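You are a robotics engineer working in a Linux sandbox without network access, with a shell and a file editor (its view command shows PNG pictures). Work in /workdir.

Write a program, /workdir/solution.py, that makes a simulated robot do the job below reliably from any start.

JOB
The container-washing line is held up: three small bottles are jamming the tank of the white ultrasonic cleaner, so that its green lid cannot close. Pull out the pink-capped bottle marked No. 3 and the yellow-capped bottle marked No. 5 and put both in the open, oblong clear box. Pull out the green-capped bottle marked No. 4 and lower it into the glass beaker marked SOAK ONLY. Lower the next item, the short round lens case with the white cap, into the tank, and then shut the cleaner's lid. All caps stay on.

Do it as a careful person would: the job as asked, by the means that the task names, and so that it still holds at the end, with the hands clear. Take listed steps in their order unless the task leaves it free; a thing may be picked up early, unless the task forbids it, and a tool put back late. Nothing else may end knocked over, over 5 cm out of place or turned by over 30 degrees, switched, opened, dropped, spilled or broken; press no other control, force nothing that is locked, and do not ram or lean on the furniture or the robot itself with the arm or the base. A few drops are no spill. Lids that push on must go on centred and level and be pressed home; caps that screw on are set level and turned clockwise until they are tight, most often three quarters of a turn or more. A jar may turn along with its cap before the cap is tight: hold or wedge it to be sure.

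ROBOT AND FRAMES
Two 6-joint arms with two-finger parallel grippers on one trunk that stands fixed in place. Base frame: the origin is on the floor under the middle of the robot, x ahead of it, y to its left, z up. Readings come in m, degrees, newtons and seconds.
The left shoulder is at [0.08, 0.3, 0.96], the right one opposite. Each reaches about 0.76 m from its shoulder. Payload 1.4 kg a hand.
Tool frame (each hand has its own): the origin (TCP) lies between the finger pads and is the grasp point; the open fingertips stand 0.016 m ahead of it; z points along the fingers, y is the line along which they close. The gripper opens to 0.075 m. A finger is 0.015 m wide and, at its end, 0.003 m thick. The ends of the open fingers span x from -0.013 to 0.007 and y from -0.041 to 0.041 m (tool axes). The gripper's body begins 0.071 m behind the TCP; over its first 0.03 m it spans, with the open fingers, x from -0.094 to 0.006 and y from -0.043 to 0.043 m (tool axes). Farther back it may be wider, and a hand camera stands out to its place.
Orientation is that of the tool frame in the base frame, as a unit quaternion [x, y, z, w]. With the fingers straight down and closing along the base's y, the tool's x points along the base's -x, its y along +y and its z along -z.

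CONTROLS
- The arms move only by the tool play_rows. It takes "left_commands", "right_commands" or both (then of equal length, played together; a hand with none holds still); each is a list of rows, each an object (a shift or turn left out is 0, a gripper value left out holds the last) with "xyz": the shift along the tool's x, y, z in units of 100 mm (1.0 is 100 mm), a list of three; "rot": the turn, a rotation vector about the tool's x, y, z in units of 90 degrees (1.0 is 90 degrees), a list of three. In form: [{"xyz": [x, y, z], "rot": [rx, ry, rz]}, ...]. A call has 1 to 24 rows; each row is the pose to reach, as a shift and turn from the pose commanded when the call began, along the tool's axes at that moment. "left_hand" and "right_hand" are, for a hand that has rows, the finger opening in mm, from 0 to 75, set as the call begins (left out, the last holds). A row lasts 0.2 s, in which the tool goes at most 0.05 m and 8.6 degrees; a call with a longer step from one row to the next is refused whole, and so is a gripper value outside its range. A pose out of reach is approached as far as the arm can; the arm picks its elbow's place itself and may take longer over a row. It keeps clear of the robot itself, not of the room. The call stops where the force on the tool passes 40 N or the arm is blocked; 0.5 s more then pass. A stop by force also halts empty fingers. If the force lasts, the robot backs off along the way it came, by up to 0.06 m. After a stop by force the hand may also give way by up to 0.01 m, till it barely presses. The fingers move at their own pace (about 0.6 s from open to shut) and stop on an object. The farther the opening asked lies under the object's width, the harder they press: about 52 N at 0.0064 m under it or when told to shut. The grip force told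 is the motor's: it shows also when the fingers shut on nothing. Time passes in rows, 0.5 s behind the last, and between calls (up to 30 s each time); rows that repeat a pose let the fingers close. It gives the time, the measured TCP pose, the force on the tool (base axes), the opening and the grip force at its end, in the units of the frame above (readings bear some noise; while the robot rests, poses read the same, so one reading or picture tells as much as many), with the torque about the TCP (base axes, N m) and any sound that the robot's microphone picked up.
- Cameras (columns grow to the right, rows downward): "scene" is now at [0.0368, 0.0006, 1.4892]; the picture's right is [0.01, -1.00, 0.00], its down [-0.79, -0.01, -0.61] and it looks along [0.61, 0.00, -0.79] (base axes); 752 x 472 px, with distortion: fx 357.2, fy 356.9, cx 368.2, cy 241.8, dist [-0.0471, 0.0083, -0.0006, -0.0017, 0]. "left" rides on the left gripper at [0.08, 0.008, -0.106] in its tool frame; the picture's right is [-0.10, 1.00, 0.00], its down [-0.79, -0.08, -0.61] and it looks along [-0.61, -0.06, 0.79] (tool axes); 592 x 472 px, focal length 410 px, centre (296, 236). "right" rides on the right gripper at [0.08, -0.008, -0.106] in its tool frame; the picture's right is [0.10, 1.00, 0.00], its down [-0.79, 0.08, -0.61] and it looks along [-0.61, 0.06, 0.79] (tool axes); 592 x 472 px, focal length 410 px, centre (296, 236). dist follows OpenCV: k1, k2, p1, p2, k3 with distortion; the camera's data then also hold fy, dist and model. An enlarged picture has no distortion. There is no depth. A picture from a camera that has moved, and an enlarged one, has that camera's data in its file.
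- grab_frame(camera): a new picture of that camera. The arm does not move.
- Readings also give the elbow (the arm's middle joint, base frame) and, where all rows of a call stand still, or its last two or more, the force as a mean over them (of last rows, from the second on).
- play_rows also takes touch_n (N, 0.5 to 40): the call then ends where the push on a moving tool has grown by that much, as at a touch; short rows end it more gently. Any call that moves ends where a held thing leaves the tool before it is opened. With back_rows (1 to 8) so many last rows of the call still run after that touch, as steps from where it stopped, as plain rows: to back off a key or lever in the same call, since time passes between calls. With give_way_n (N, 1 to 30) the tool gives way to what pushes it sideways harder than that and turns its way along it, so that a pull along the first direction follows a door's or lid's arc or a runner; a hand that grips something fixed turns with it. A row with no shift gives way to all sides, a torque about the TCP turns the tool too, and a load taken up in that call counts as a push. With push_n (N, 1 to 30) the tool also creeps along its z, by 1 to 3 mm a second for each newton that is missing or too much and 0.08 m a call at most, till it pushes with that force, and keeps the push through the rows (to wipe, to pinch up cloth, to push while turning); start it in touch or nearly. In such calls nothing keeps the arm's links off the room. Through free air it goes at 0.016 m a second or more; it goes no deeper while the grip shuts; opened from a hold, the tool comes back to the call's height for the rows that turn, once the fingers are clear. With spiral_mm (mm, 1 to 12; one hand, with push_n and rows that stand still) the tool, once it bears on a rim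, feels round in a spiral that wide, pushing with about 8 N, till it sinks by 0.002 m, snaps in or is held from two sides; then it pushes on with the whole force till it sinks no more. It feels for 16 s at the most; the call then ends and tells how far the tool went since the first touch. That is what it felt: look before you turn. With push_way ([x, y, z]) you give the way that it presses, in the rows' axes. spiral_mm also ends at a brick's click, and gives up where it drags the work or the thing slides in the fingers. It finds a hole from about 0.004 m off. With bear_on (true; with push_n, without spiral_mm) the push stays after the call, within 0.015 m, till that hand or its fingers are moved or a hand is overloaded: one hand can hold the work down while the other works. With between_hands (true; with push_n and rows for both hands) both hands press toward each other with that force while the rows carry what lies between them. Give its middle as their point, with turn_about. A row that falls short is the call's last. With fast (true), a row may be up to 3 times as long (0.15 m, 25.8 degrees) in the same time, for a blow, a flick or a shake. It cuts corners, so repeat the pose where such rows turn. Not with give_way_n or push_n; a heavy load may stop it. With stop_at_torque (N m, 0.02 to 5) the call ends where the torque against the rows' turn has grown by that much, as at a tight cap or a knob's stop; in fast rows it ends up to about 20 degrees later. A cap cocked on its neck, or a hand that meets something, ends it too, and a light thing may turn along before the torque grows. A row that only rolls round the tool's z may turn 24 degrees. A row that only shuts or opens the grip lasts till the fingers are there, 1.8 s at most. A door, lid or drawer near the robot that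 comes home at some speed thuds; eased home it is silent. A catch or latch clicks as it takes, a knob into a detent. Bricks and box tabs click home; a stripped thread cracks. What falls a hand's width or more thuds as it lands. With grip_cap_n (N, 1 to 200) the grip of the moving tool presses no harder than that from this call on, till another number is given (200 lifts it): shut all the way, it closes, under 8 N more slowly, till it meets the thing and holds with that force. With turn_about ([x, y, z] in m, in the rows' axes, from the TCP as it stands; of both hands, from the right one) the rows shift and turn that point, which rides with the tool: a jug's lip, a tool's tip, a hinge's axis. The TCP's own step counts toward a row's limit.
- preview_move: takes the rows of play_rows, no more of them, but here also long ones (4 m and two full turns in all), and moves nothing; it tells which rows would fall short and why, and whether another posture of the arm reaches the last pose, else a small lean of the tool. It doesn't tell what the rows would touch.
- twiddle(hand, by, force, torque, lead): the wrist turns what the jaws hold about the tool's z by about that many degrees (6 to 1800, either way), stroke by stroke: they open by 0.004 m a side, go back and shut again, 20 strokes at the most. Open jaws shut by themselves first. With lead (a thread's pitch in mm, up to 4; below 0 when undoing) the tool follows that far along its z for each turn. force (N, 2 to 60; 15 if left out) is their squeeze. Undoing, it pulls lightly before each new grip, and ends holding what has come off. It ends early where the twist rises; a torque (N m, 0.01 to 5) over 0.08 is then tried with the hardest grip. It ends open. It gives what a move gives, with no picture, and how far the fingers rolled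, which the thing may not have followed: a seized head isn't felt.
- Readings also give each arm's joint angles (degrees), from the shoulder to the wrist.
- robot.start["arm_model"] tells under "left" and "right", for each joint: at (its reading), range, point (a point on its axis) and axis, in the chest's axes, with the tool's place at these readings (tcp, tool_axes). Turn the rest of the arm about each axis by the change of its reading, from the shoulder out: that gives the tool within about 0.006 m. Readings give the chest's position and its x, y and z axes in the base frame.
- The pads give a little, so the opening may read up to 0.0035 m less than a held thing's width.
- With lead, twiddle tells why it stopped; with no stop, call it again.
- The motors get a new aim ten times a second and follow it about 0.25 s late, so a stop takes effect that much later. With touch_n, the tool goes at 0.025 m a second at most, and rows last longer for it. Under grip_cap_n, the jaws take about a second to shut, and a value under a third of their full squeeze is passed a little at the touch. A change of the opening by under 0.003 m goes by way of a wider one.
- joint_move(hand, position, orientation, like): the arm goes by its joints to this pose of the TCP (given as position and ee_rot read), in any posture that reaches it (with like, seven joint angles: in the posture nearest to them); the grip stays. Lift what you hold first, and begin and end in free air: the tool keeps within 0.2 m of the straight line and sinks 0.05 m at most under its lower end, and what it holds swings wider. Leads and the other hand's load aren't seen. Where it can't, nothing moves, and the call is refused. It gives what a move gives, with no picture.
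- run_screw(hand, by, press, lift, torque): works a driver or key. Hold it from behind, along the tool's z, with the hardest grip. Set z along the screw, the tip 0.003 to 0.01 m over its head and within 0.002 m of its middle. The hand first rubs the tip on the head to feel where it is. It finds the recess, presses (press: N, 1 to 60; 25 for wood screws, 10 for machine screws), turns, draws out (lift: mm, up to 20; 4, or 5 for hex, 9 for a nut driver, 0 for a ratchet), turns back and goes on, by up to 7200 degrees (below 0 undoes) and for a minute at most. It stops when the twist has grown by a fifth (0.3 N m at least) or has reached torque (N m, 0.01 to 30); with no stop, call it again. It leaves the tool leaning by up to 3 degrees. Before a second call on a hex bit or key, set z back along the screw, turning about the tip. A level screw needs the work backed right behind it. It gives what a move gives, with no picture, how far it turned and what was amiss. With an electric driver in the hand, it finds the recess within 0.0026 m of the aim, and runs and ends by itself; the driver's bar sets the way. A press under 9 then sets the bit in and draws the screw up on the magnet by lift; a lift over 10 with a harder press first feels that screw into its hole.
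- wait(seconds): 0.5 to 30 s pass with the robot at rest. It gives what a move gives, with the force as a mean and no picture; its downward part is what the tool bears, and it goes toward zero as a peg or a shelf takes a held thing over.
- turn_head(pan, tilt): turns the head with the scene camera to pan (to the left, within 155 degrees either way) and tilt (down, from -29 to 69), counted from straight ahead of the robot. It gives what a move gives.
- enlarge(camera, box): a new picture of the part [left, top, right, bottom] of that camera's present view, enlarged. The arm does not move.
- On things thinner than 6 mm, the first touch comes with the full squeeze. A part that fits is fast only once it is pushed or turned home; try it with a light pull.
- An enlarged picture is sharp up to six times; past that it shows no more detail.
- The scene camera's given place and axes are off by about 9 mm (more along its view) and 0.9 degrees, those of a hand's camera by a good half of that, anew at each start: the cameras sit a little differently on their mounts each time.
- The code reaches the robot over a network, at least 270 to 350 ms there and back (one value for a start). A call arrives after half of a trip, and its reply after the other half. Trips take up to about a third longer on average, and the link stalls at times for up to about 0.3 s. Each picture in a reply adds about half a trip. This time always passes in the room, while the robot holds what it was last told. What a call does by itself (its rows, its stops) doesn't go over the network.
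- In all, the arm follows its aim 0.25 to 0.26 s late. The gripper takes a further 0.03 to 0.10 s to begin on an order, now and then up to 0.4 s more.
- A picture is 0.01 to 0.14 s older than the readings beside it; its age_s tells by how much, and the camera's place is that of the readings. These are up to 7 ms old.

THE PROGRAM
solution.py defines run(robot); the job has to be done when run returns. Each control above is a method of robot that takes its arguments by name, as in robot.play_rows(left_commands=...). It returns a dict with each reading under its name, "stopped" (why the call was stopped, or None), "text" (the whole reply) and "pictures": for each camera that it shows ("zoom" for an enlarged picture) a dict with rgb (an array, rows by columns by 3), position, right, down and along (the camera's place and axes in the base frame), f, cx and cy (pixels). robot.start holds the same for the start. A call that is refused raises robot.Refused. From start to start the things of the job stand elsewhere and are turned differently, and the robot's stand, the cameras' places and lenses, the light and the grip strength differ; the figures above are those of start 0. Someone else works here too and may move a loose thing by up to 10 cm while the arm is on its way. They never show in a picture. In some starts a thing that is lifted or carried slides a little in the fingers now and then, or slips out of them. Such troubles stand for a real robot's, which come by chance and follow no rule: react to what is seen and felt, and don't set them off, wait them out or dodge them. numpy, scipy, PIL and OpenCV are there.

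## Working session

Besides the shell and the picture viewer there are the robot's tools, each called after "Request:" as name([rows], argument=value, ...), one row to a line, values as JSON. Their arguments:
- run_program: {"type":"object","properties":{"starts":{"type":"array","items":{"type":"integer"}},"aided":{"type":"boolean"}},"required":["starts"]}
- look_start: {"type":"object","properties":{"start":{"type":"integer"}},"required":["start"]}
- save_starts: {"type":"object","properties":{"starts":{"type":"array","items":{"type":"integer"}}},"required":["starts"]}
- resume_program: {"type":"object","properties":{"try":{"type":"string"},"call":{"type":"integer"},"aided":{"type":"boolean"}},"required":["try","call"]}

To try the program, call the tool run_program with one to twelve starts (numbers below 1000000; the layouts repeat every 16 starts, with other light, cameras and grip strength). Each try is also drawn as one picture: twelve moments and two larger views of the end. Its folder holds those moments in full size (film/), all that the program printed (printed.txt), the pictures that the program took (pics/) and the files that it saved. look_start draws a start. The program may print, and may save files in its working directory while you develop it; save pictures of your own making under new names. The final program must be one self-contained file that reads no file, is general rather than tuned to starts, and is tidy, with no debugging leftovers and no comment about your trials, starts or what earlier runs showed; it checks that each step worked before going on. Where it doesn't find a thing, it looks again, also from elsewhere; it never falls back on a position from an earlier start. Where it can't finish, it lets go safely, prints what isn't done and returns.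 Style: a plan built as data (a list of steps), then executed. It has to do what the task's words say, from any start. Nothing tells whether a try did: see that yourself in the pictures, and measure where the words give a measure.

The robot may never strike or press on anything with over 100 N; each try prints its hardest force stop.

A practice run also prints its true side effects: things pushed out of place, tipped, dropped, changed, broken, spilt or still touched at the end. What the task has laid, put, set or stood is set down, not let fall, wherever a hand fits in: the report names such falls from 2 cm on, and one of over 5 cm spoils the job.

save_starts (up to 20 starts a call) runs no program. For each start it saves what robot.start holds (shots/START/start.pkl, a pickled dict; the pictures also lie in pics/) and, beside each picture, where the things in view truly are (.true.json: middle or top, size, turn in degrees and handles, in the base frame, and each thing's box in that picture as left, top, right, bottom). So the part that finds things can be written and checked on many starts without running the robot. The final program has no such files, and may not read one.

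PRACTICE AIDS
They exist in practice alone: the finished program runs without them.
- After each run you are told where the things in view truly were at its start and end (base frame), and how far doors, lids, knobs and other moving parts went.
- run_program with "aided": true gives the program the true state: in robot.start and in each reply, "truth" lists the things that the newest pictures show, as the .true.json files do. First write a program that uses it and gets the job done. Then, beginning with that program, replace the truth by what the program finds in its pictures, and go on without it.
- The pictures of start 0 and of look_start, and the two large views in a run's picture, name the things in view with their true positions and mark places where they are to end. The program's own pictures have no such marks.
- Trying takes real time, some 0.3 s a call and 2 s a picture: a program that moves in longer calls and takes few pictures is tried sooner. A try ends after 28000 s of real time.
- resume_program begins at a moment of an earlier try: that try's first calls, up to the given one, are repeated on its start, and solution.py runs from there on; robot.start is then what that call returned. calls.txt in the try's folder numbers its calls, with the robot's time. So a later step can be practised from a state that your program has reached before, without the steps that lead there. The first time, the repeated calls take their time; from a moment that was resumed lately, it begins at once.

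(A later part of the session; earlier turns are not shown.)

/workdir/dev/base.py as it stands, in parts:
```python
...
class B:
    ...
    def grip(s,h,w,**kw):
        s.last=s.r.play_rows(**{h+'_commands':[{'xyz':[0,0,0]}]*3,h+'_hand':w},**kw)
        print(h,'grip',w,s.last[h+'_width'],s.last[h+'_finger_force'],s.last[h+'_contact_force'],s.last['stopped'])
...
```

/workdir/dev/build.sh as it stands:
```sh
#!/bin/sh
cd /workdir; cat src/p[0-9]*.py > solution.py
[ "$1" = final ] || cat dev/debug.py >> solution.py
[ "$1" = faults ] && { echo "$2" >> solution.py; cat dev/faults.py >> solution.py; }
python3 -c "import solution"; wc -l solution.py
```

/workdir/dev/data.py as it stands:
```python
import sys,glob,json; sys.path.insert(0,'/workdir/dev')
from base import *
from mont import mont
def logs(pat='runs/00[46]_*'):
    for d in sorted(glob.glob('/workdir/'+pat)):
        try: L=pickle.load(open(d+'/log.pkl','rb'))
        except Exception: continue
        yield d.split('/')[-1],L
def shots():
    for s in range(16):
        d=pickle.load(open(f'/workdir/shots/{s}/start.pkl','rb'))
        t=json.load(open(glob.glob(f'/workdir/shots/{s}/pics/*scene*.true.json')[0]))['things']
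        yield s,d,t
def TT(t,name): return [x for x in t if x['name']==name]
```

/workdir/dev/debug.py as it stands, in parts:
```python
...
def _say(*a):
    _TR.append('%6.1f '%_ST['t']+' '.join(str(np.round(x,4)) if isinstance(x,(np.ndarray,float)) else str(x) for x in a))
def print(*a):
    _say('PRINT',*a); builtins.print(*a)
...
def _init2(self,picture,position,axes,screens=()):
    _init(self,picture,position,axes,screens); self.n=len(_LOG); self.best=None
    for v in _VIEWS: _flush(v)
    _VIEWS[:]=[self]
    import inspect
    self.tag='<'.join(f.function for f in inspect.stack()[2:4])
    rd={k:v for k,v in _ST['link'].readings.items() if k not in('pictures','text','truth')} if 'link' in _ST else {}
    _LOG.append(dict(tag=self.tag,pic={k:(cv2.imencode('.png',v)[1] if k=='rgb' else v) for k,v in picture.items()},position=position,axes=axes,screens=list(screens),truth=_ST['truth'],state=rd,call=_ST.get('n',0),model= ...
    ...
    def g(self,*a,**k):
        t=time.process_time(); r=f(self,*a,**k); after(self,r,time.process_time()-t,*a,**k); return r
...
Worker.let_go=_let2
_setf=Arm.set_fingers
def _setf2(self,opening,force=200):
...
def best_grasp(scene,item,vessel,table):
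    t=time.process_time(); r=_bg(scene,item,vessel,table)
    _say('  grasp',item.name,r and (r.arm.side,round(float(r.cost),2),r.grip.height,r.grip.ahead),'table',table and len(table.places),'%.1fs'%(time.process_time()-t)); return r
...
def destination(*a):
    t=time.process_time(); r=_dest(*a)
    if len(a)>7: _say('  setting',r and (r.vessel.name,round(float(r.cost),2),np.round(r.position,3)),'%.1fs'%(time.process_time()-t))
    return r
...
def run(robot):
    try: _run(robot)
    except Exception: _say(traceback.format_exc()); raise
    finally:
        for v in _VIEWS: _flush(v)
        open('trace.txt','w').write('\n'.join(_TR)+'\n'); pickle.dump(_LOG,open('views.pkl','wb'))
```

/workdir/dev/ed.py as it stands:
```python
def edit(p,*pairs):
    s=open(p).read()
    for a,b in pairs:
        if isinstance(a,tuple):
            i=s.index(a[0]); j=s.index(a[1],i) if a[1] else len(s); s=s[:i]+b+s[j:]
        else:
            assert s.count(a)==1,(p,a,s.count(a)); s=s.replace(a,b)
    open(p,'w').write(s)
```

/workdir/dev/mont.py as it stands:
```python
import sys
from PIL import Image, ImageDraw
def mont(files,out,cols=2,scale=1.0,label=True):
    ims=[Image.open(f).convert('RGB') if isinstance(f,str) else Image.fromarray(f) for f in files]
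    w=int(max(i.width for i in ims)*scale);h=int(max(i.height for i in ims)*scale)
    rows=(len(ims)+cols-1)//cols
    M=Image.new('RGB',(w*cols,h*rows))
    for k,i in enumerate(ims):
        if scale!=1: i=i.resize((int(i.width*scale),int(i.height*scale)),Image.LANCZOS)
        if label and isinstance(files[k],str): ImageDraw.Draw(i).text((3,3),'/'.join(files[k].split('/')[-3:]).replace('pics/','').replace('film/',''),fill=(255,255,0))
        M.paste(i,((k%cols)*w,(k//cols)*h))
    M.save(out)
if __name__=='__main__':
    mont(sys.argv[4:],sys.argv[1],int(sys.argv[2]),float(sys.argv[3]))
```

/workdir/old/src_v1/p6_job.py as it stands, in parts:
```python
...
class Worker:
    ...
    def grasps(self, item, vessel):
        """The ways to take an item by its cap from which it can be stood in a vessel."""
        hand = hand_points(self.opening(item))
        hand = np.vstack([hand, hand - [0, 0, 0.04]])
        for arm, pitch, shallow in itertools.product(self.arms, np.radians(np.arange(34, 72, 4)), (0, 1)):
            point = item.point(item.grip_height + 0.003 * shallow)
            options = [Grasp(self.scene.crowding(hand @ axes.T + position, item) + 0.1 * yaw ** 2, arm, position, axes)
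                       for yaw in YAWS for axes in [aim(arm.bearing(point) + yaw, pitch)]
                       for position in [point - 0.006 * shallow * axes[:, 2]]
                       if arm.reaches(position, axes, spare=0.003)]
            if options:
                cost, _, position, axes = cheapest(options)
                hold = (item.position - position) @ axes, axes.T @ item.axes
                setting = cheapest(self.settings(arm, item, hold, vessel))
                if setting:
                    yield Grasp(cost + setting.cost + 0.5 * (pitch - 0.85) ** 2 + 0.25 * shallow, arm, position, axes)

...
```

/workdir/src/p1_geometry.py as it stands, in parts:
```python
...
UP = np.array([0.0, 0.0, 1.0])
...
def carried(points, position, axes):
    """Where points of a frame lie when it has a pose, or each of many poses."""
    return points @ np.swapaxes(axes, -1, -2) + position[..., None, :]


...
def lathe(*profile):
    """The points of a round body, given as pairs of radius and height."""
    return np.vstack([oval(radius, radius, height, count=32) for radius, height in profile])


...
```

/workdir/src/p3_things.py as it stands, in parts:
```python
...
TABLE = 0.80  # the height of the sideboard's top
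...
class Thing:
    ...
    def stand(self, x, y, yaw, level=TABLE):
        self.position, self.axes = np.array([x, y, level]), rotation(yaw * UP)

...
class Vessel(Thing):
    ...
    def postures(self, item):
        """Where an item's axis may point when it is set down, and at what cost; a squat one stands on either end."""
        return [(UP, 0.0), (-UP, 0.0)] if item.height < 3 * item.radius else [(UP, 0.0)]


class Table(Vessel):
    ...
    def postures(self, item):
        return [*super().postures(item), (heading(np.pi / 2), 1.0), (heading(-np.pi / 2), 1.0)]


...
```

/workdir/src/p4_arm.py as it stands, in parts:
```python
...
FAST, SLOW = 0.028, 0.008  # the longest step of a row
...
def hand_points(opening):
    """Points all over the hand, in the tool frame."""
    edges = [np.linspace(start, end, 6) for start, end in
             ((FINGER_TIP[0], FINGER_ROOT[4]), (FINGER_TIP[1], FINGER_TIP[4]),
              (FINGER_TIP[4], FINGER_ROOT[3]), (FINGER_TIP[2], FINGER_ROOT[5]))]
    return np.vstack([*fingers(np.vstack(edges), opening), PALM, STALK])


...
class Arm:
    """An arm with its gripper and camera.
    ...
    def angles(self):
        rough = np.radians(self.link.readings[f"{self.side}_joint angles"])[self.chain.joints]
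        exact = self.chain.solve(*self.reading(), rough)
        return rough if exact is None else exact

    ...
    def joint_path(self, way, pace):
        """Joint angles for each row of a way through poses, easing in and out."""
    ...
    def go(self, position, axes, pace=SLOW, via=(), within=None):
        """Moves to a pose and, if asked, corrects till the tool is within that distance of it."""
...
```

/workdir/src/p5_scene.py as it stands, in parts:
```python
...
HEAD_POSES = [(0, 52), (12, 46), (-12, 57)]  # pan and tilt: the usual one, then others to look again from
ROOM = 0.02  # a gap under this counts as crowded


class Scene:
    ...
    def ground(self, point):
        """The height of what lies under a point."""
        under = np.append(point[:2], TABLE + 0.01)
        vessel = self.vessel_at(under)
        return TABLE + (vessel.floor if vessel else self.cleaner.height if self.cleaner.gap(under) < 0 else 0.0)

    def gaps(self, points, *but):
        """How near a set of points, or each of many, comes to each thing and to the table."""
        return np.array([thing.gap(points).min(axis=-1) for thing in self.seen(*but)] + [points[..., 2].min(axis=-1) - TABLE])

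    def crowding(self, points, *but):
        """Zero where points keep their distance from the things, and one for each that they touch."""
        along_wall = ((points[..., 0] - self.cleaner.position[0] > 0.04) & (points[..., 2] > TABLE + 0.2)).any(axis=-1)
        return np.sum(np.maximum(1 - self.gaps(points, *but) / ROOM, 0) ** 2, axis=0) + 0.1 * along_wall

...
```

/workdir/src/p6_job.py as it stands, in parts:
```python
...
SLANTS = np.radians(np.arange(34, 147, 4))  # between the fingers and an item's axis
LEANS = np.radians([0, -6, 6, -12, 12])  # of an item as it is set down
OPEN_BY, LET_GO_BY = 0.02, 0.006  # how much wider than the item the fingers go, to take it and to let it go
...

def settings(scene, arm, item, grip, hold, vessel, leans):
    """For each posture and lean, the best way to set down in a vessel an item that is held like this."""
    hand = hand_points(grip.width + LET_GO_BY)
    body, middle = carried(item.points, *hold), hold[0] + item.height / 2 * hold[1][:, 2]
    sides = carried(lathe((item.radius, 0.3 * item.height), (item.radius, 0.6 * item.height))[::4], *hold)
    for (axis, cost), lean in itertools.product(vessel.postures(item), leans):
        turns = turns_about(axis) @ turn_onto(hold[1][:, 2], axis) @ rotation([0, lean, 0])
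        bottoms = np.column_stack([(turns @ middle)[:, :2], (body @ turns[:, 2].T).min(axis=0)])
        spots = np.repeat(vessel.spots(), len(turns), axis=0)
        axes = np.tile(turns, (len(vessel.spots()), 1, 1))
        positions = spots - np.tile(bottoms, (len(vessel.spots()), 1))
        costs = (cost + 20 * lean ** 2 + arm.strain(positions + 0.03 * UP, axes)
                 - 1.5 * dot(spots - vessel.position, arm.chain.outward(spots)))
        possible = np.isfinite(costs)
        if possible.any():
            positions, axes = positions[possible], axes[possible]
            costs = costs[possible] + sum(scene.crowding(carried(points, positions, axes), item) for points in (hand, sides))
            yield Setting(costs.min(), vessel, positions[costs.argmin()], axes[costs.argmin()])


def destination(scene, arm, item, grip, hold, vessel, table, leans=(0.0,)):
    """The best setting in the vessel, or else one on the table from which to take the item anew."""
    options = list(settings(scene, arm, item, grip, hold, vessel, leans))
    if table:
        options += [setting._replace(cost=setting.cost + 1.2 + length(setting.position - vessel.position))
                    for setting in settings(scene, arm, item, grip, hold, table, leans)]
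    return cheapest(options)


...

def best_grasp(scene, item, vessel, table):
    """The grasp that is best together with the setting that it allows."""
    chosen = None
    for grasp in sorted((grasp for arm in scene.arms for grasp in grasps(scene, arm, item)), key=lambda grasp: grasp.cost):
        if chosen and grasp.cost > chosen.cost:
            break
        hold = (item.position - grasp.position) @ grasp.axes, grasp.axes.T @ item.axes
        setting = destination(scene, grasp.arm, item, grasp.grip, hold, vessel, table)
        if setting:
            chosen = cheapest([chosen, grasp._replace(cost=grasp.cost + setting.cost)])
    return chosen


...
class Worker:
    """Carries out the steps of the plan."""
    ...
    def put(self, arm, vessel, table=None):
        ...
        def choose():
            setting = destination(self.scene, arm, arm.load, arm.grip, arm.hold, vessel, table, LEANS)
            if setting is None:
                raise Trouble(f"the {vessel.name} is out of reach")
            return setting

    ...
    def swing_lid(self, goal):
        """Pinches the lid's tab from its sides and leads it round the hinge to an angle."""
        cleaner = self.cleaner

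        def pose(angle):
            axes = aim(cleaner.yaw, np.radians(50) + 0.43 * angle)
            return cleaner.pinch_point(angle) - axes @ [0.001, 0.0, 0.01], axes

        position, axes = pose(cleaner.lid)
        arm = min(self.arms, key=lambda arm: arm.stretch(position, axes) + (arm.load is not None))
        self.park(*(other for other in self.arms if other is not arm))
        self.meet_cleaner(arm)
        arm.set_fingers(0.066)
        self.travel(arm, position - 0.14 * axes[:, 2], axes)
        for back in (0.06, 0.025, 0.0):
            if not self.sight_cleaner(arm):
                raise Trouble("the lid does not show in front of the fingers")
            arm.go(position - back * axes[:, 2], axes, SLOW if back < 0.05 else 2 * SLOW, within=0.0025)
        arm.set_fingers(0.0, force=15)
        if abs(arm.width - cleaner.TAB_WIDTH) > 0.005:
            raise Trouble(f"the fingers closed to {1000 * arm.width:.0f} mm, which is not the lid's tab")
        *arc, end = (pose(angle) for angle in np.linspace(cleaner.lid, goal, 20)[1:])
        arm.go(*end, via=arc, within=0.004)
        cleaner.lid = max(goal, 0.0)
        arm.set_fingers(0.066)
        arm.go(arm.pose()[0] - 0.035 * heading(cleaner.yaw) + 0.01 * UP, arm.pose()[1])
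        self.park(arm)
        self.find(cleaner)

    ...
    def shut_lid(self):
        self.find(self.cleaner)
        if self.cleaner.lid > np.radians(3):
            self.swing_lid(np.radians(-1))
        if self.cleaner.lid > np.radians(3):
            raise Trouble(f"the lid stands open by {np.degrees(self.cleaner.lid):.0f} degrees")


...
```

```bash
cd /workdir; grep -A16 "grasp yellow" runs/013_start17218/trace.txt | cut -c1-160; grep -A18 "grasp green" runs/013_start99124/trace.txt | cut -c1-160;  grep -A16 "grasp pink" runs/013_start560008/trace.txt | cut -c1-160; python3 dev/mont.py /tmp/m.png 3 0.85 $(for s in "17218 2" "99124 3" "560008 1" "640009 1" "640009 2" "845211 1"; do set -- $s; v=$(grep " hold v" runs/013_start$1/trace.txt | sed -n $2p | sed 's/.*hold v\([0-9]*\).*/\1/'); printf "runs/013_start$1/ov/%03d.jpg " $v; done)
```

```text
  91.3   grasp yellow-capped bottle ('left', 0.35, 0.0775, 0.006) table None 0.1s
 108.8   go left [0.587 0.031 0.976] yaw -64 pitch 70 err [-0.7  0.  -0.5] w 0.0314 call 65
 108.8   correct left v38 q0.56 [ 0.2 -1.  -3.3] [-0.1 -1.   0.3] off [-19.   2. -12.] [-1.6  0.5 -3.5]
 113.9   go left [ 0.611 -0.02   0.955] yaw -64 pitch 70 err [ 0.  -0.6  3.6] w 0.0453 call 68
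 113.9   correct left v39 q0.86 [0.5 0.3 3. ] [0. 0. 0.] off [-18.   2.  -9.] [-1.6  0.5 -3.5]
 121.4   go left [ 0.628 -0.054  0.942] yaw -64 pitch 70 err [ 0.4 -1.4  9.1] w 0.0453 call 73
 126.7   go left [ 0.628 -0.056  1.027] yaw -64 pitch 70 err [ 1.3  2.3 -7.4] w 0.0248 call 75
 126.7   setting ('clear box', 0.02, array([0.47 , 0.171, 0.893])) 0.0s
 134.0   go left [0.47  0.171 0.97 ] yaw -17 pitch 70 err [-2.1  2.  -8.1] w 0.0248 call 77
 134.0 find clear box True v40 q0.71 [0.4847 0.201  0.8   ] err [-21.0, 1.0, 1.0] tilt 0/0  0.1s
 134.0   hold v41 q0.80 grip [ 8.8 -0.   7.4] axis [70.3  0.6] err [-19.0, 1.0, -3.0] tilt 2/1
 134.0   setting ('clear box', 0.03, array([0.47 , 0.172, 0.892])) 0.0s
 139.3   go left [0.47  0.172 0.961] yaw -17 pitch 70 err [ 0.2  0.8 -1.4] w 0.0248 call 82
 143.8   go left [0.47  0.172 0.904] yaw -17 pitch 70 err [-0.4 -0.8  1.7] w 0.0248 call 84
 146.0   go left [0.47  0.172 0.891] yaw -17 pitch 70 err [ 0.4  1.1 -1.9] w 0.0248 call 85
 146.0   release err [-19.0, 1.0, -3.0] tilt 2/0 [('travel bottle', [0.804, 0.884])]
 150.9   go left [0.471 0.173 0.929] yaw -17 pitch 70 err [ 2.  -0.2  5.6] w 0.0314 call 88
 156.9   grasp green-capped bottle ('right', 1.02, 0.0815, 0.006) table None 0.5s
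 171.6   go right [ 0.532 -0.062  1.027] yaw 16 pitch 38 err [ 1.3 -0.3 -0.2] w 0.0751 call 98
 171.6   correct right v56 q0.83 [ -3.4   4.2 -10.8] [-4.3  3.2  2.4] off [ -3.   4. -11.] [ 1.2  4.2 -3.9]
 178.3   go right [ 0.567 -0.052  0.98 ] yaw 16 pitch 38 err [2.3 0.5 1.5] w 0.0447 call 102
 178.3   correct right v57 q0.82 [-1.7  3.6 -3.3] [-0. -0.  0.] off [ -5.   8. -14.] [ 1.2  4.2 -3.9]
 185.6   go right [ 0.591 -0.045  0.948] yaw 16 pitch 38 err [1.8 1.8 4. ] w 0.0447 call 107
 191.0   go right [ 0.593 -0.042  1.034] yaw 16 pitch 39 err [-2.5 -1.5  3. ] w 0.0247 call 109
 191.0   setting ('beaker', 0.48, array([ 0.532, -0.251,  0.9  ])) 0.1s
 195.0   go right [ 0.532 -0.251  1.011] yaw 7 pitch 39 err [-0.8 -0.1 -1.5] w 0.0247 call 110
 195.0 find beaker True v58 q0.59 [ 0.533  -0.2533  0.8   ] err [-6.0, 13.0, 1.0] tilt 0/0  0.0s
 195.0   hold v59 q0.60 grip [ 9.1  0.1 12.4] axis [39.2  0.8] err [-5.0, 6.0, -6.0] tilt 1/1
 195.0   setting ('beaker', 0.39, array([ 0.532, -0.254,  0.901])) 0.1s
 197.9   go right [ 0.532 -0.254  1.004] yaw 6 pitch 39 err [-0.   0.7 -0.1] w 0.0247 call 113
 202.0   go right [ 0.532 -0.254  0.96 ] yaw 6 pitch 39 err [-1.1  0.6 -0.3] w 0.0247 call 115
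 202.0   correct right v60 q0.50 [ 1.9  7.8 -1.9] [ 0.  0. -0.] off [ -3.  16. -16.] [ 1.1  4.3 -3.9]
 205.4   go right [ 0.532 -0.254  0.913] yaw 6 pitch 39 err [-0.6  0.1 -2.1] w 0.0247 call 117
 207.4   go right [ 0.532 -0.254  0.9  ] yaw 6 pitch 39 err [-0.9  0.  -1.6] w 0.0247 call 118
 207.4   release err [-2.0, 13.0, -10.0] tilt 2/0 [('travel bottle', [0.811, 0.892])]
 212.5   go right [ 0.531 -0.254  0.936] yaw 5 pitch 39 err [ 0.7 -0.8  5.3] w 0.032 call 121
  15.0   grasp pink-capped bottle ('left', 0.28, 0.0775, 0.006) table None 0.1s
  39.4   go left [0.609 0.088 0.983] yaw -72 pitch 66 err [-0.5 -0.4  3.8] w 0.0748 call 26
  39.4   correct left v21 q0.60 [-15.2   6.1   0.9] [ 0.6 -5.   1.5] off [-15.   6.   1.] [-3.4 -1.   3.8]
  44.9   go left [0.626 0.036 0.958] yaw -72 pitch 66 err [ 2.  -0.4 -3.2] w 0.045 call 29
  44.9   correct left v22 q0.96 [-2.4  1.9  3.1] [0. 0. 0.] off [-18.   8.   4.] [-3.4 -1.   3.8]
  60.1   go left [0.637 0.001 0.942] yaw -72 pitch 66 err [-1.6  0.7 -5.7] w 0.045 call 34
  65.5   go left [0.635 0.002 1.012] yaw -71 pitch 72 err [-0.1  0.4 -4.3] w 0.0259 call 36
  65.5   setting ('clear box', 0.18, array([0.526, 0.266, 0.878])) 0.0s
  76.7   go left [0.526 0.266 0.955] yaw 16 pitch 72 err [-2.7  0.5 -6.4] w 0.0258 call 38
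  76.7 find clear box True v23 q0.64 [0.5306 0.2369 0.8   ] err [-17.0, 6.0, 1.0] tilt 0/0  0.1s
  76.7   hold v24 q0.69 grip [-4.5  1.4  5.5] axis [72.   4.8] err [-4.0, 15.0, -9.0] tilt 2/1
  76.7   setting ('clear box', 0.16, array([0.526, 0.267, 0.879])) 0.0s
  82.5   go left [0.526 0.267 0.948] yaw 9 pitch 72 err [ 0.4 -0.6 -1.3] w 0.0258 call 42
  89.9   go left [0.526 0.267 0.891] yaw 9 pitch 72 err [-1.2  0.1  1.2] w 0.0258 call 46
  92.1   go left [0.526 0.267 0.878] yaw 9 pitch 72 err [-1.1  0.4 -2. ] w 0.0258 call 47
  92.1   release err [-5.0, 12.0, -9.0] tilt 3/0 [('travel bottle', [0.81, 0.891])]
  97.5   go left [0.525 0.267 0.915] yaw 10 pitch 72 err [2.1 0.  5. ] w 0.031 call 50
```

View /tmp/m.png

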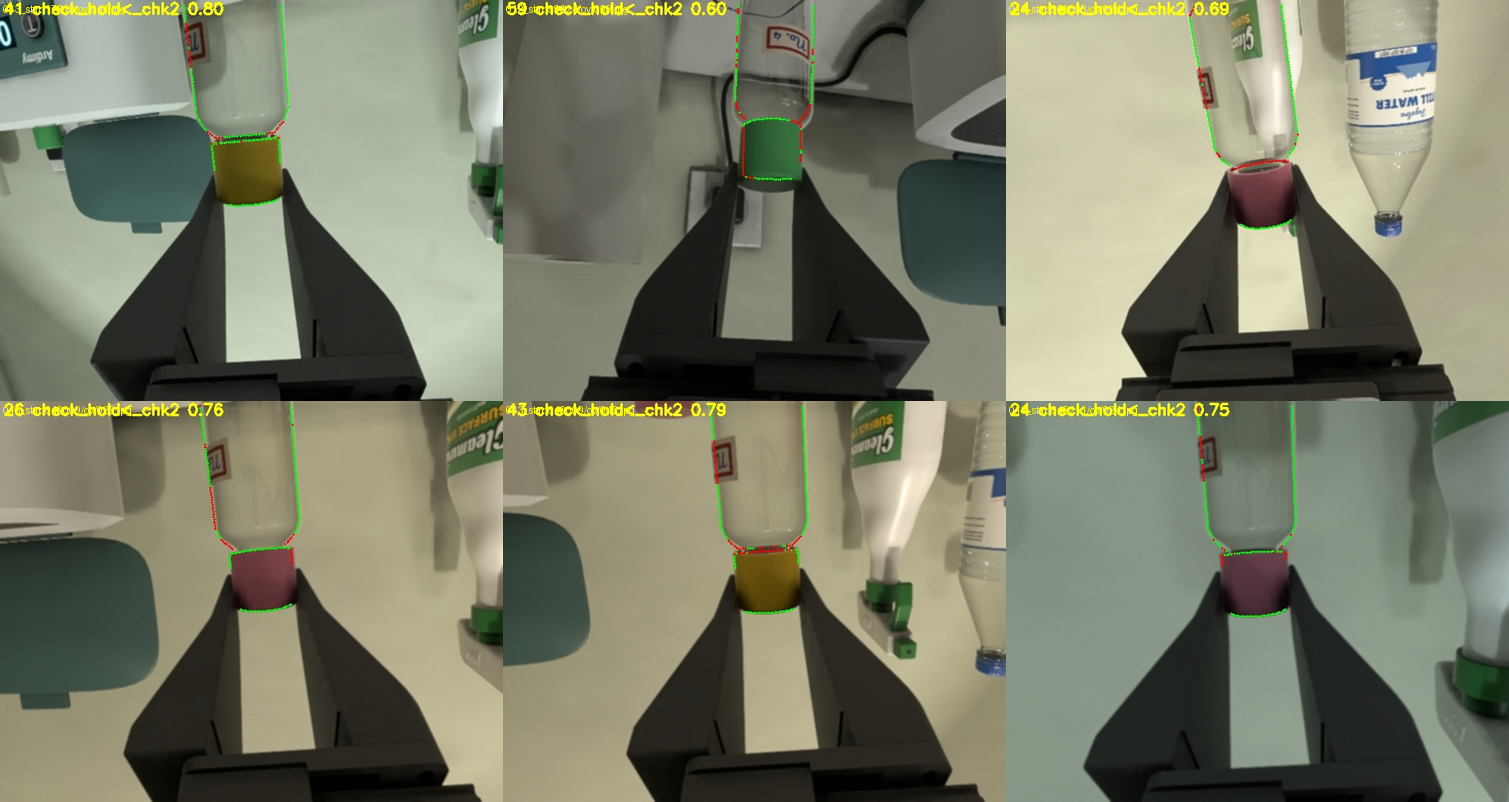

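```bash
cd /workdir; sed -n '1,3p' runs/013_start17218/calls.txt | cut -c1-300; sed -n '69,75p' runs/013_start17218/calls.txt | cut -c1-300; python3 - <<'E'
import re,glob,numpy as np
# final approach errors at grasp, all runs
for d in sorted(glob.glob('runs/01[13]*')):
    L=open(d+'/trace.txt').read().split('\n'); out=[]
    for i,l in enumerate(L):
        if 'setting' in l and ' go ' in L[i-1] and ' go ' in L[i-2]:
            m=re.search(r'pitch (\d+) err \[(.*?)\] w \S+ call (\d+)',L[i-2]); m0=re.search(r'call (\d+)',L[i-4])
            out.append('p%s %s n%d %.0fs'%(m.group(1),np.round(np.array(m.group(2).split(),float)).astype(int),int(m.group(3))-int(m0.group(1)),float(L[i-2][:6])-float(L[i-4][:6])))
    print(d[14:].ljust(7),' | '.join(out))
E
```

```text
1 2.2 s play_rows
2 6.6 s play_rows
3 8.9 s play_rows
69 114.2 s grab_frame
70 117.3 s play_rows
71 118.8 s play_rows
72 120.0 s play_rows
73 121.4 s play_rows
74 123.7 s play_rows
75 126.7 s play_rows
128     p58 [ 0  1 -1] n3 5s | p58 [ 0 -2  0] n2 4s | p42 [1 1 1] n3 5s | p42 [0 0 0] n2 3s
141     p62 [-1  0  0] n5 8s | p70 [0 0 2] n2 4s | p46 [2 0 0] n2 3s | p46 [ 0  0 -1] n5 8s
17218   p66 [-2  0 -1] n5 9s | p70 [ 0 -1  9] n5 8s | p42 [-1  1  0] n2 3s | p46 [-2  1  0] n3 4s
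250005  p70 [-2 -1 -1] n5 7s | p70 [ 0 -1  0] n4 6s | p42 [ 0  1 -1] n2 3s | p46 [ 2 -1 -1] n2 3s
333334  p62 [ 1 -1  1] n3 5s | p66 [ 0 -1  1] n3 5s | p54 [ 0  0 -2] n5 7s | p50 [ 0 -1  0] n3 5s
4001    p58 [-1  0 -3] n5 7s | p58 [ 1 -1  1] n2 4s | p46 [ 1  0 -1] n3 4s | p38 [1 0 0] n2 3s
481207  p58 [-2  0 -3] n5 7s | p58 [ 1 -2  0] n5 7s | p38 [-1  0 -1] n3 5s | p42 [0 0 0] n4 6s
52003   p62 [ 0  0 -2] n5 9s | p62 [ 1 -1  1] n3 4s | p54 [ 0  1 -1] n4 6s | p50 [1 0 1] n2 3s
560008  p66 [-2  1 -6] n5 15s | p70 [-1  0  0] n3 5s | p42 [-1  0  0] n2 3s | p46 [0 1 1] n2 3s
640009  p62 [1 0 4] n5 9s | p70 [0 0 0] n2 3s | p54 [0 0 0] n2 3s | p50 [1 0 0] n2 3s
731210  p62 [0 1 0] n3 5s | p66 [1 1 1] n2 4s | p54 [1 0 2] n2 3s | p54 [1 0 0] n2 3s
845211  p66 [-1 -1 -1] n3 4s | p70 [-1  0  1] n2 3s | p54 [0 1 2] n2 3s | p50 [ 0  1 -2] n3 5s
990012  p66 [ 0  0 -1] n3 5s | p66 [0 0 0] n2 3s | p46 [ 2  1 -3] n5 8s | p50 [2 0 1] n2 3s
99124   p58 [0 0 0] n3 4s | p58 [ 0 -1  0] n2 3s | p38 [2 2 4] n5 7s | p38 [1 1 1] n2 3s
```

```bash
cd /workdir; python3 - <<'E'
import sys; sys.path.insert(0,'dev')
from ed import edit
edit('dev/debug.py',
("_setf=Arm.set_fingers",'''_MOT=[]
_fol=Arm.follow
def _fol2(self,way,pace):
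    path=self.joint_path(way,pace); a0,sag=self.aimed,self.sag.copy(); p0=self.pose()[0]; t=_ST['t']
    try: _fol(self,way,pace)
    finally: _MOT.append(dict(side=self.side,path=np.array(path),aim0=a0,aim1=self.aimed,end=self.angles(),sag=sag,err0=p0-way[-1][0],err=self.pose()[0]-way[-1][0],load=bool(self.load),t=t,dt=_ST['t']-t,call=_ST.get('n'),pace=pace,force=self.link.readings[self.side+'_contact_force']))
Arm.follow=_fol2
_setf=Arm.set_fingers'''),
("pickle.dump(_LOG,open('views.pkl','wb'))","pickle.dump(_LOG,open('views.pkl','wb')); pickle.dump(_MOT,open('motion.pkl','wb'))"),
("    if len(a)>7: _say('  setting',r and (r.vessel.name,round(float(r.cost),2),np.round(r.position,3)),",
 "    import inspect\n    if inspect.stack()[1].function=='choose': _say('  setting',r and (r.vessel.name,round(float(r.cost),2),np.round(r.position,3),'lean %.0f'%np.degrees(np.arccos(min(1,(r.axes@a[4][1])[2,2]))),'gap %.0f'%(1000*a[0].gaps(carried(hand_points(a[3].width+LET_GO_BY),r.position,r.axes),a[2]).min())),"))
edit('src/p5_scene.py',
('''        """Zero where points keep their distance from the things, and one for each that they touch."""''','''        """Zero where points keep their distance from the things, and TOUCH for each that they touch."""'''),
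("np.sum(np.maximum(1 - self.gaps(points, *but) / ROOM, 0) ** 2, axis=0)","TOUCH * np.sum(np.maximum(1 - self.gaps(points, *but) / ROOM, 0) ** 3, axis=0)"),
("ROOM = 0.02  # a gap under this counts as crowded\n","ROOM = 0.02  # a gap under this counts as crowded\nTOUCH = 2.5  # the cost of no gap at all\n"))
edit('src/p6_job.py',
("def settings(scene, arm, item, grip, hold, vessel, leans):","def settings(scene, arm, item, grip, hold, vessel):"),
("itertools.product(vessel.postures(item), leans)","itertools.product(vessel.postures(item), LEANS)"),
("vessel, table, leans=(0.0,)):","vessel, table):"),
("hold, vessel, leans))","hold, vessel))"),
("hold, table, leans)]","hold, table)]"),
("vessel, table, LEANS)","vessel, table)"),
("LEANS = np.radians([0, -6, 6, -12, 12])","LEANS = np.radians([0, -4, 4, -8, 8, -12, 12])"),
)
E
cat > /tmp/plan.py <<'E'
import sys,time; sys.path.insert(0,'/workdir/dev')
from lib import *
class R: pass
for s,d,t in shots():
    r=R(); r.start=d; w=Worker(r); sc=w.scene
    c=TT(t,'ultrasonic cleaner')[0]['centre']; cx,cy=c[0]-0.002,c[1]
    sc.cleaner.stand(cx,cy,0); sc.cleaner.lid=np.radians(88)
    lay=pickle.load(open('/workdir/dev/layouts.pkl','rb'))[s]
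    if s==0: print(lay)
    break
E
python3 /tmp/plan.py; sed -n 1,40p dev/e4.py
```

```text
(array([0.6 , 0.04]), (0.493, 0.336, 35.0), [0.588, -0.207])
def pitch_for(r,z,m=0.0):
    for th in range(25,91):
        t=np.radians(th)
        hz=z-0.96+0.24*np.cos(t)+0.044*np.sin(t); hx=r-0.02-0.24*np.sin(t)+0.044*np.cos(t)
        if np.hypot(hx,hz)<0.507-m: return th
    return 90
def rad(h,p): return np.linalg.norm(np.array(p[:2])-SH[h])
def near(r,name,p):
    t=T(r,name)
    return min(t,key=lambda t:np.linalg.norm(np.array(t['centre'])-p)) if t else None
def run(robot):
    b=B(robot); b.mlog=[]
    try: job(robot,b)
    finally:
        b.save(); pickle.dump((b.mlog,robot.start['arm_model']),open('mlog.pkl','wb'))
def job(robot,b):
    s=robot.start; A={h:Arm(b,h) for h in SH}
    for h in SH: b.keep('start',s['pictures'][h],s)
    park={'left':(np.array([0.27,0.42,1.0]),aim(25,25)),'right':(np.array([0.27,-0.42,1.0]),aim(-25,25))}
    for h in SH:
        p,R=b.pose(h); A[h].go(*park[h],via=[(p+[0,0,0.08],R)])
    b.last=robot.turn_head(pan=0,tilt=52); cam=b.grab('scene'); tr={'truth':b.log[-1]['truth']}
    c=np.array(T(tr,'ultrasonic cleaner')[0]['centre'])-[0.002,0,0]
    box=T(tr,'travel box')[0]; bk=T(tr,'soaking beaker')[0]; lc=T(tr,'lens case cap')[0]
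    b.zoom_at(cam,c+[0.02,0,0.07],3,'cleaner');b.zoom_at(cam,box['centre'],3,'box');b.zoom_at(cam,bk['centre'],3,'beaker');b.zoom_at(cam,lc['centre'],3,'case')
    known={'travel box':box,'soaking beaker':bk,'lens case cap':lc}
    def watch(t):
        for n in known:
            for x in T(t,n):
                d=np.array(x['centre'])-known[n]['centre']
                if np.linalg.norm(d[:2])>0.004 and x['centre'][2]<0.85: print('MOVED',n,np.round(d,3),x.get('yaw'),known[n].get('yaw')); known[n]=x
    def truth(tag,h,name='travel bottle cap'):
        b.grab(h,tag); t={'truth':b.log[-1]['truth']}; p=b.pose(h)[0]; watch(t)
        q=near(t,name,p)
        if q: print('   ',tag,'true-read',np.round((np.array(q['centre'])-p)*1000),'tilt',q.get('tilt'),q['centre'])
        return q
    def pick(h,p,th,w,name):
        R=aim(radial(h,p),th); d=R[:,2]
        A[h].go(p-d*0.09+[0,0,0.0],R,grip=w,via=[(p-d*0.12+[0,0,0.04],R)]); truth('pre1',h,name)
        if name=='lens case cap': p=np.array(known[name]['centre'])+[0,0,0.003]
```

```bash
cd /workdir; cat > dev/plan.py <<'E'
import sys,time; sys.path.insert(0,'/workdir/dev')
from lib import *
class R_: pass
LAY=pickle.load(open('/workdir/dev/layouts.pkl','rb'))
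START=pickle.load(open('/workdir/shots/0/start.pkl','rb'))
def world(s):
    r=R_(); r.start=START; w=Worker(r); sc=w.scene; (cx,cy),box,bk=LAY[s]
    sc.cleaner.stand(cx,cy,0); sc.cleaner.lid=np.radians(88); T=sc.things
    T['box'].stand(box[0],box[1],np.radians(box[2])); T['beaker'].stand(*bk,0); T['timer'].stand(cx-0.13,cy-0.37,0)
    T['case'].stand(cx-0.16,cy-0.08,0)
    for n,o in (('pink',0.048),('yellow',0),('green',-0.048)): T[n].stand(cx,cy+o,0,0.862)
    return w
def ang(R): return 'y%.0f p%.0f'%(np.degrees(np.arctan2(-R[0,1],R[1,1])),np.degrees(np.arccos(-R[2,2])))
def plan(w,n,v,table=None):
    sc=w.scene; it=sc.things[n]; g=best_grasp(sc,it,sc.things[v],table)
    if g is None: return n+' NONE'
    hold=(it.position-g.position)@g.axes,g.axes.T@it.axes
    st=destination(sc,g.arm,it,g.grip,hold,sc.things[v],table)
    g1=sc.gaps(carried(hand_points(g.grip.width+OPEN_BY),g.position,g.axes),it).min()
    g2=sc.gaps(carried(hand_points(g.grip.width+LET_GO_BY),st.position,st.axes),it).min()
    it.position,it.axes=st.position+st.axes@hold[0],st.axes@hold[1]
    g3=sc.gaps(carried(lathe((it.radius,.3*it.height),(it.radius,.6*it.height)),it.position,it.axes),it).min()
    lean=np.degrees(np.arccos(min(1,it.axes[2,2])))
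    if abs(it.axes[2,2])>0.9: it.position=np.append(it.position[:2],sc.ground(it.middle)) if it.axes[2,2]>0 else it.position; it.axes=np.eye(3) if it.axes[2,2]>0 else it.axes
    return '%s %s%.0f %s c%.1f g%.0f/%.0f/%.0f l%.0f%s'%(n[0],g.arm.side[0],g.grip.height*1000,ang(g.axes),g.cost,g1*1000,g2*1000,g3*1000,lean,'' if st.vessel is sc.things[v] else ' TABLE')
if __name__=='__main__':
    for s in range(16):
        w=world(s); t=time.time()
        print('%2d'%s,' | '.join(plan(w,n,v) for n,v in (('pink','box'),('yellow','box'),('green','beaker'),('case','cleaner'))),'%.1fs'%(time.time()-t))
E
python3 dev/plan.py
```

```text
 0 p l78 y-72 p58 c0.2 g18/17/17 l0 | y l78 y-64 p54 c0.2 g15/17/17 l0 | g r82 y32 p42 c1.3 g13/6/14 l4 | c l34 y-40 p42 c0.4 g17/12/12 l0 4.4s
 1 p l76 y-80 p66 c0.2 g17/17/17 l0 | y l78 y-64 p54 c0.2 g15/17/17 l0 | g r82 y32 p42 c1.3 g13/6/14 l4 | c l34 y-40 p42 c0.4 g17/12/12 l0 4.6s
 2 p l78 y-64 p66 c0.2 g15/17/17 l0 | y l78 y-64 p70 c0.3 g15/17/17 l0 | g r82 y40 p46 c1.4 g16/7/13 l8 | c r34 y24 p46 c1.0 g18/7/12 l0 3.3s
 3 p l78 y-64 p58 c0.2 g15/17/17 l0 | y l78 y-64 p62 c0.3 g15/17/17 l0 | g r82 y40 p54 c2.0 g17/4/13 l8 | c l34 y-40 p46 c1.0 g18/7/11 l4 3.6s
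 4 p l76 y-72 p58 c0.2 g13/15/17 l0 | y l78 y-72 p58 c0.2 g18/16/17 l0 | g r82 y16 p38 c1.3 g13/7/14 l4 | c r34 y32 p38 c0.6 g17/11/11 l4 4.5s
 5 p l78 y-64 p66 c0.2 g15/16/17 l0 | y l78 y-64 p70 c0.3 g15/16/17 l0 | g r82 y40 p46 c1.4 g16/7/13 l8 | c r34 y24 p46 c1.0 g18/7/12 l0 3.1s
 6 p l78 y-64 p62 c0.2 g15/17/17 l0 | y l78 y-64 p66 c0.3 g15/17/17 l0 | g r82 y40 p50 c1.7 g16/6/13 l8 | c r34 y24 p54 c1.3 g14/5/11 l4 3.0s
 7 p l76 y-80 p66 c0.2 g17/17/17 l0 | y l76 y-72 p58 c0.2 g13/17/17 l0 | g r82 y16 p38 c1.3 g13/7/14 l4 | c r34 y32 p38 c0.6 g17/11/11 l4 5.2s
 8 p l78 y-64 p66 c0.3 g15/17/17 l0 | y l78 y-64 p70 c0.3 g15/17/17 l0 | g r82 y40 p46 c1.4 g16/7/13 l8 | c r34 y24 p46 c1.0 g18/7/12 l0 2.5s
 9 p l78 y-64 p62 c0.2 g15/17/17 l0 | y l78 y-64 p66 c0.3 g15/17/17 l0 | g r82 y40 p50 c1.7 g16/6/13 l8 | c r34 y24 p54 c1.3 g14/5/11 l4 2.7s
10 p l78 y-64 p62 c0.2 g15/17/17 l0 | y l78 y-64 p66 c0.3 g15/16/17 l0 | g r82 y40 p50 c1.7 g16/6/13 l8 | c r34 y24 p54 c1.3 g14/5/11 l4 3.1s
11 p l78 y-64 p62 c0.2 g15/16/17 l0 | y l78 y-64 p66 c0.3 g15/16/17 l0 | g r82 y40 p50 c1.7 g16/6/13 l8 | c r34 y8 p54 c1.4 g14/5/11 l4 3.3s
12 p l78 y-64 p62 c0.2 g15/17/17 l0 | y l78 y-64 p66 c0.3 g15/17/17 l0 | g r82 y40 p50 c1.7 g16/6/13 l8 | c r34 y24 p54 c1.3 g14/5/11 l4 3.1s
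13 p l78 y-64 p66 c0.3 g15/17/17 l0 | y l78 y-64 p70 c0.3 g15/17/17 l0 | g r82 y40 p46 c1.4 g16/7/13 l8 | c r34 y-24 p46 c1.0 g18/7/12 l0 2.7s
14 p l78 y-64 p62 c0.2 g15/17/17 l0 | y l78 y-64 p66 c0.3 g15/17/17 l0 | g r82 y40 p50 c1.7 g16/6/13 l8 | c r34 y24 p54 c1.3 g14/5/11 l4 2.3s
15 p l78 y-64 p58 c0.2 g15/16/17 l0 | y l78 y-64 p62 c0.3 g15/16/17 l0 | g r82 y40 p54 c2.0 g17/4/13 l8 | c l34 y-40 p46 c1.0 g18/7/11 l4 2.8s
```

```bash
cd /workdir; python3 - <<'E'
import sys; sys.path.insert(0,'dev')
from ed import edit
edit('src/p6_job.py',
('''        *arc, end = (pose(angle) for angle in np.linspace(cleaner.lid, goal, 20)[1:])
        arm.go(*end, via=arc, within=0.004)
        cleaner.lid = max(goal, 0.0)
''','''        *arc, end = (pose(angle) for angle in np.linspace(cleaner.lid, max(goal, np.radians(4)), 20)[1:])
        arm.go(*end, via=arc)
        if goal == 0:
            arm.go(end[0] - 0.021 * UP, end[1], SLOW / 3)
        cleaner.lid = goal
'''),
("self.swing_lid(np.radians(-1))","self.swing_lid(0.0)"))
E
dev/build.sh
```

```text
1570 solution.py
```

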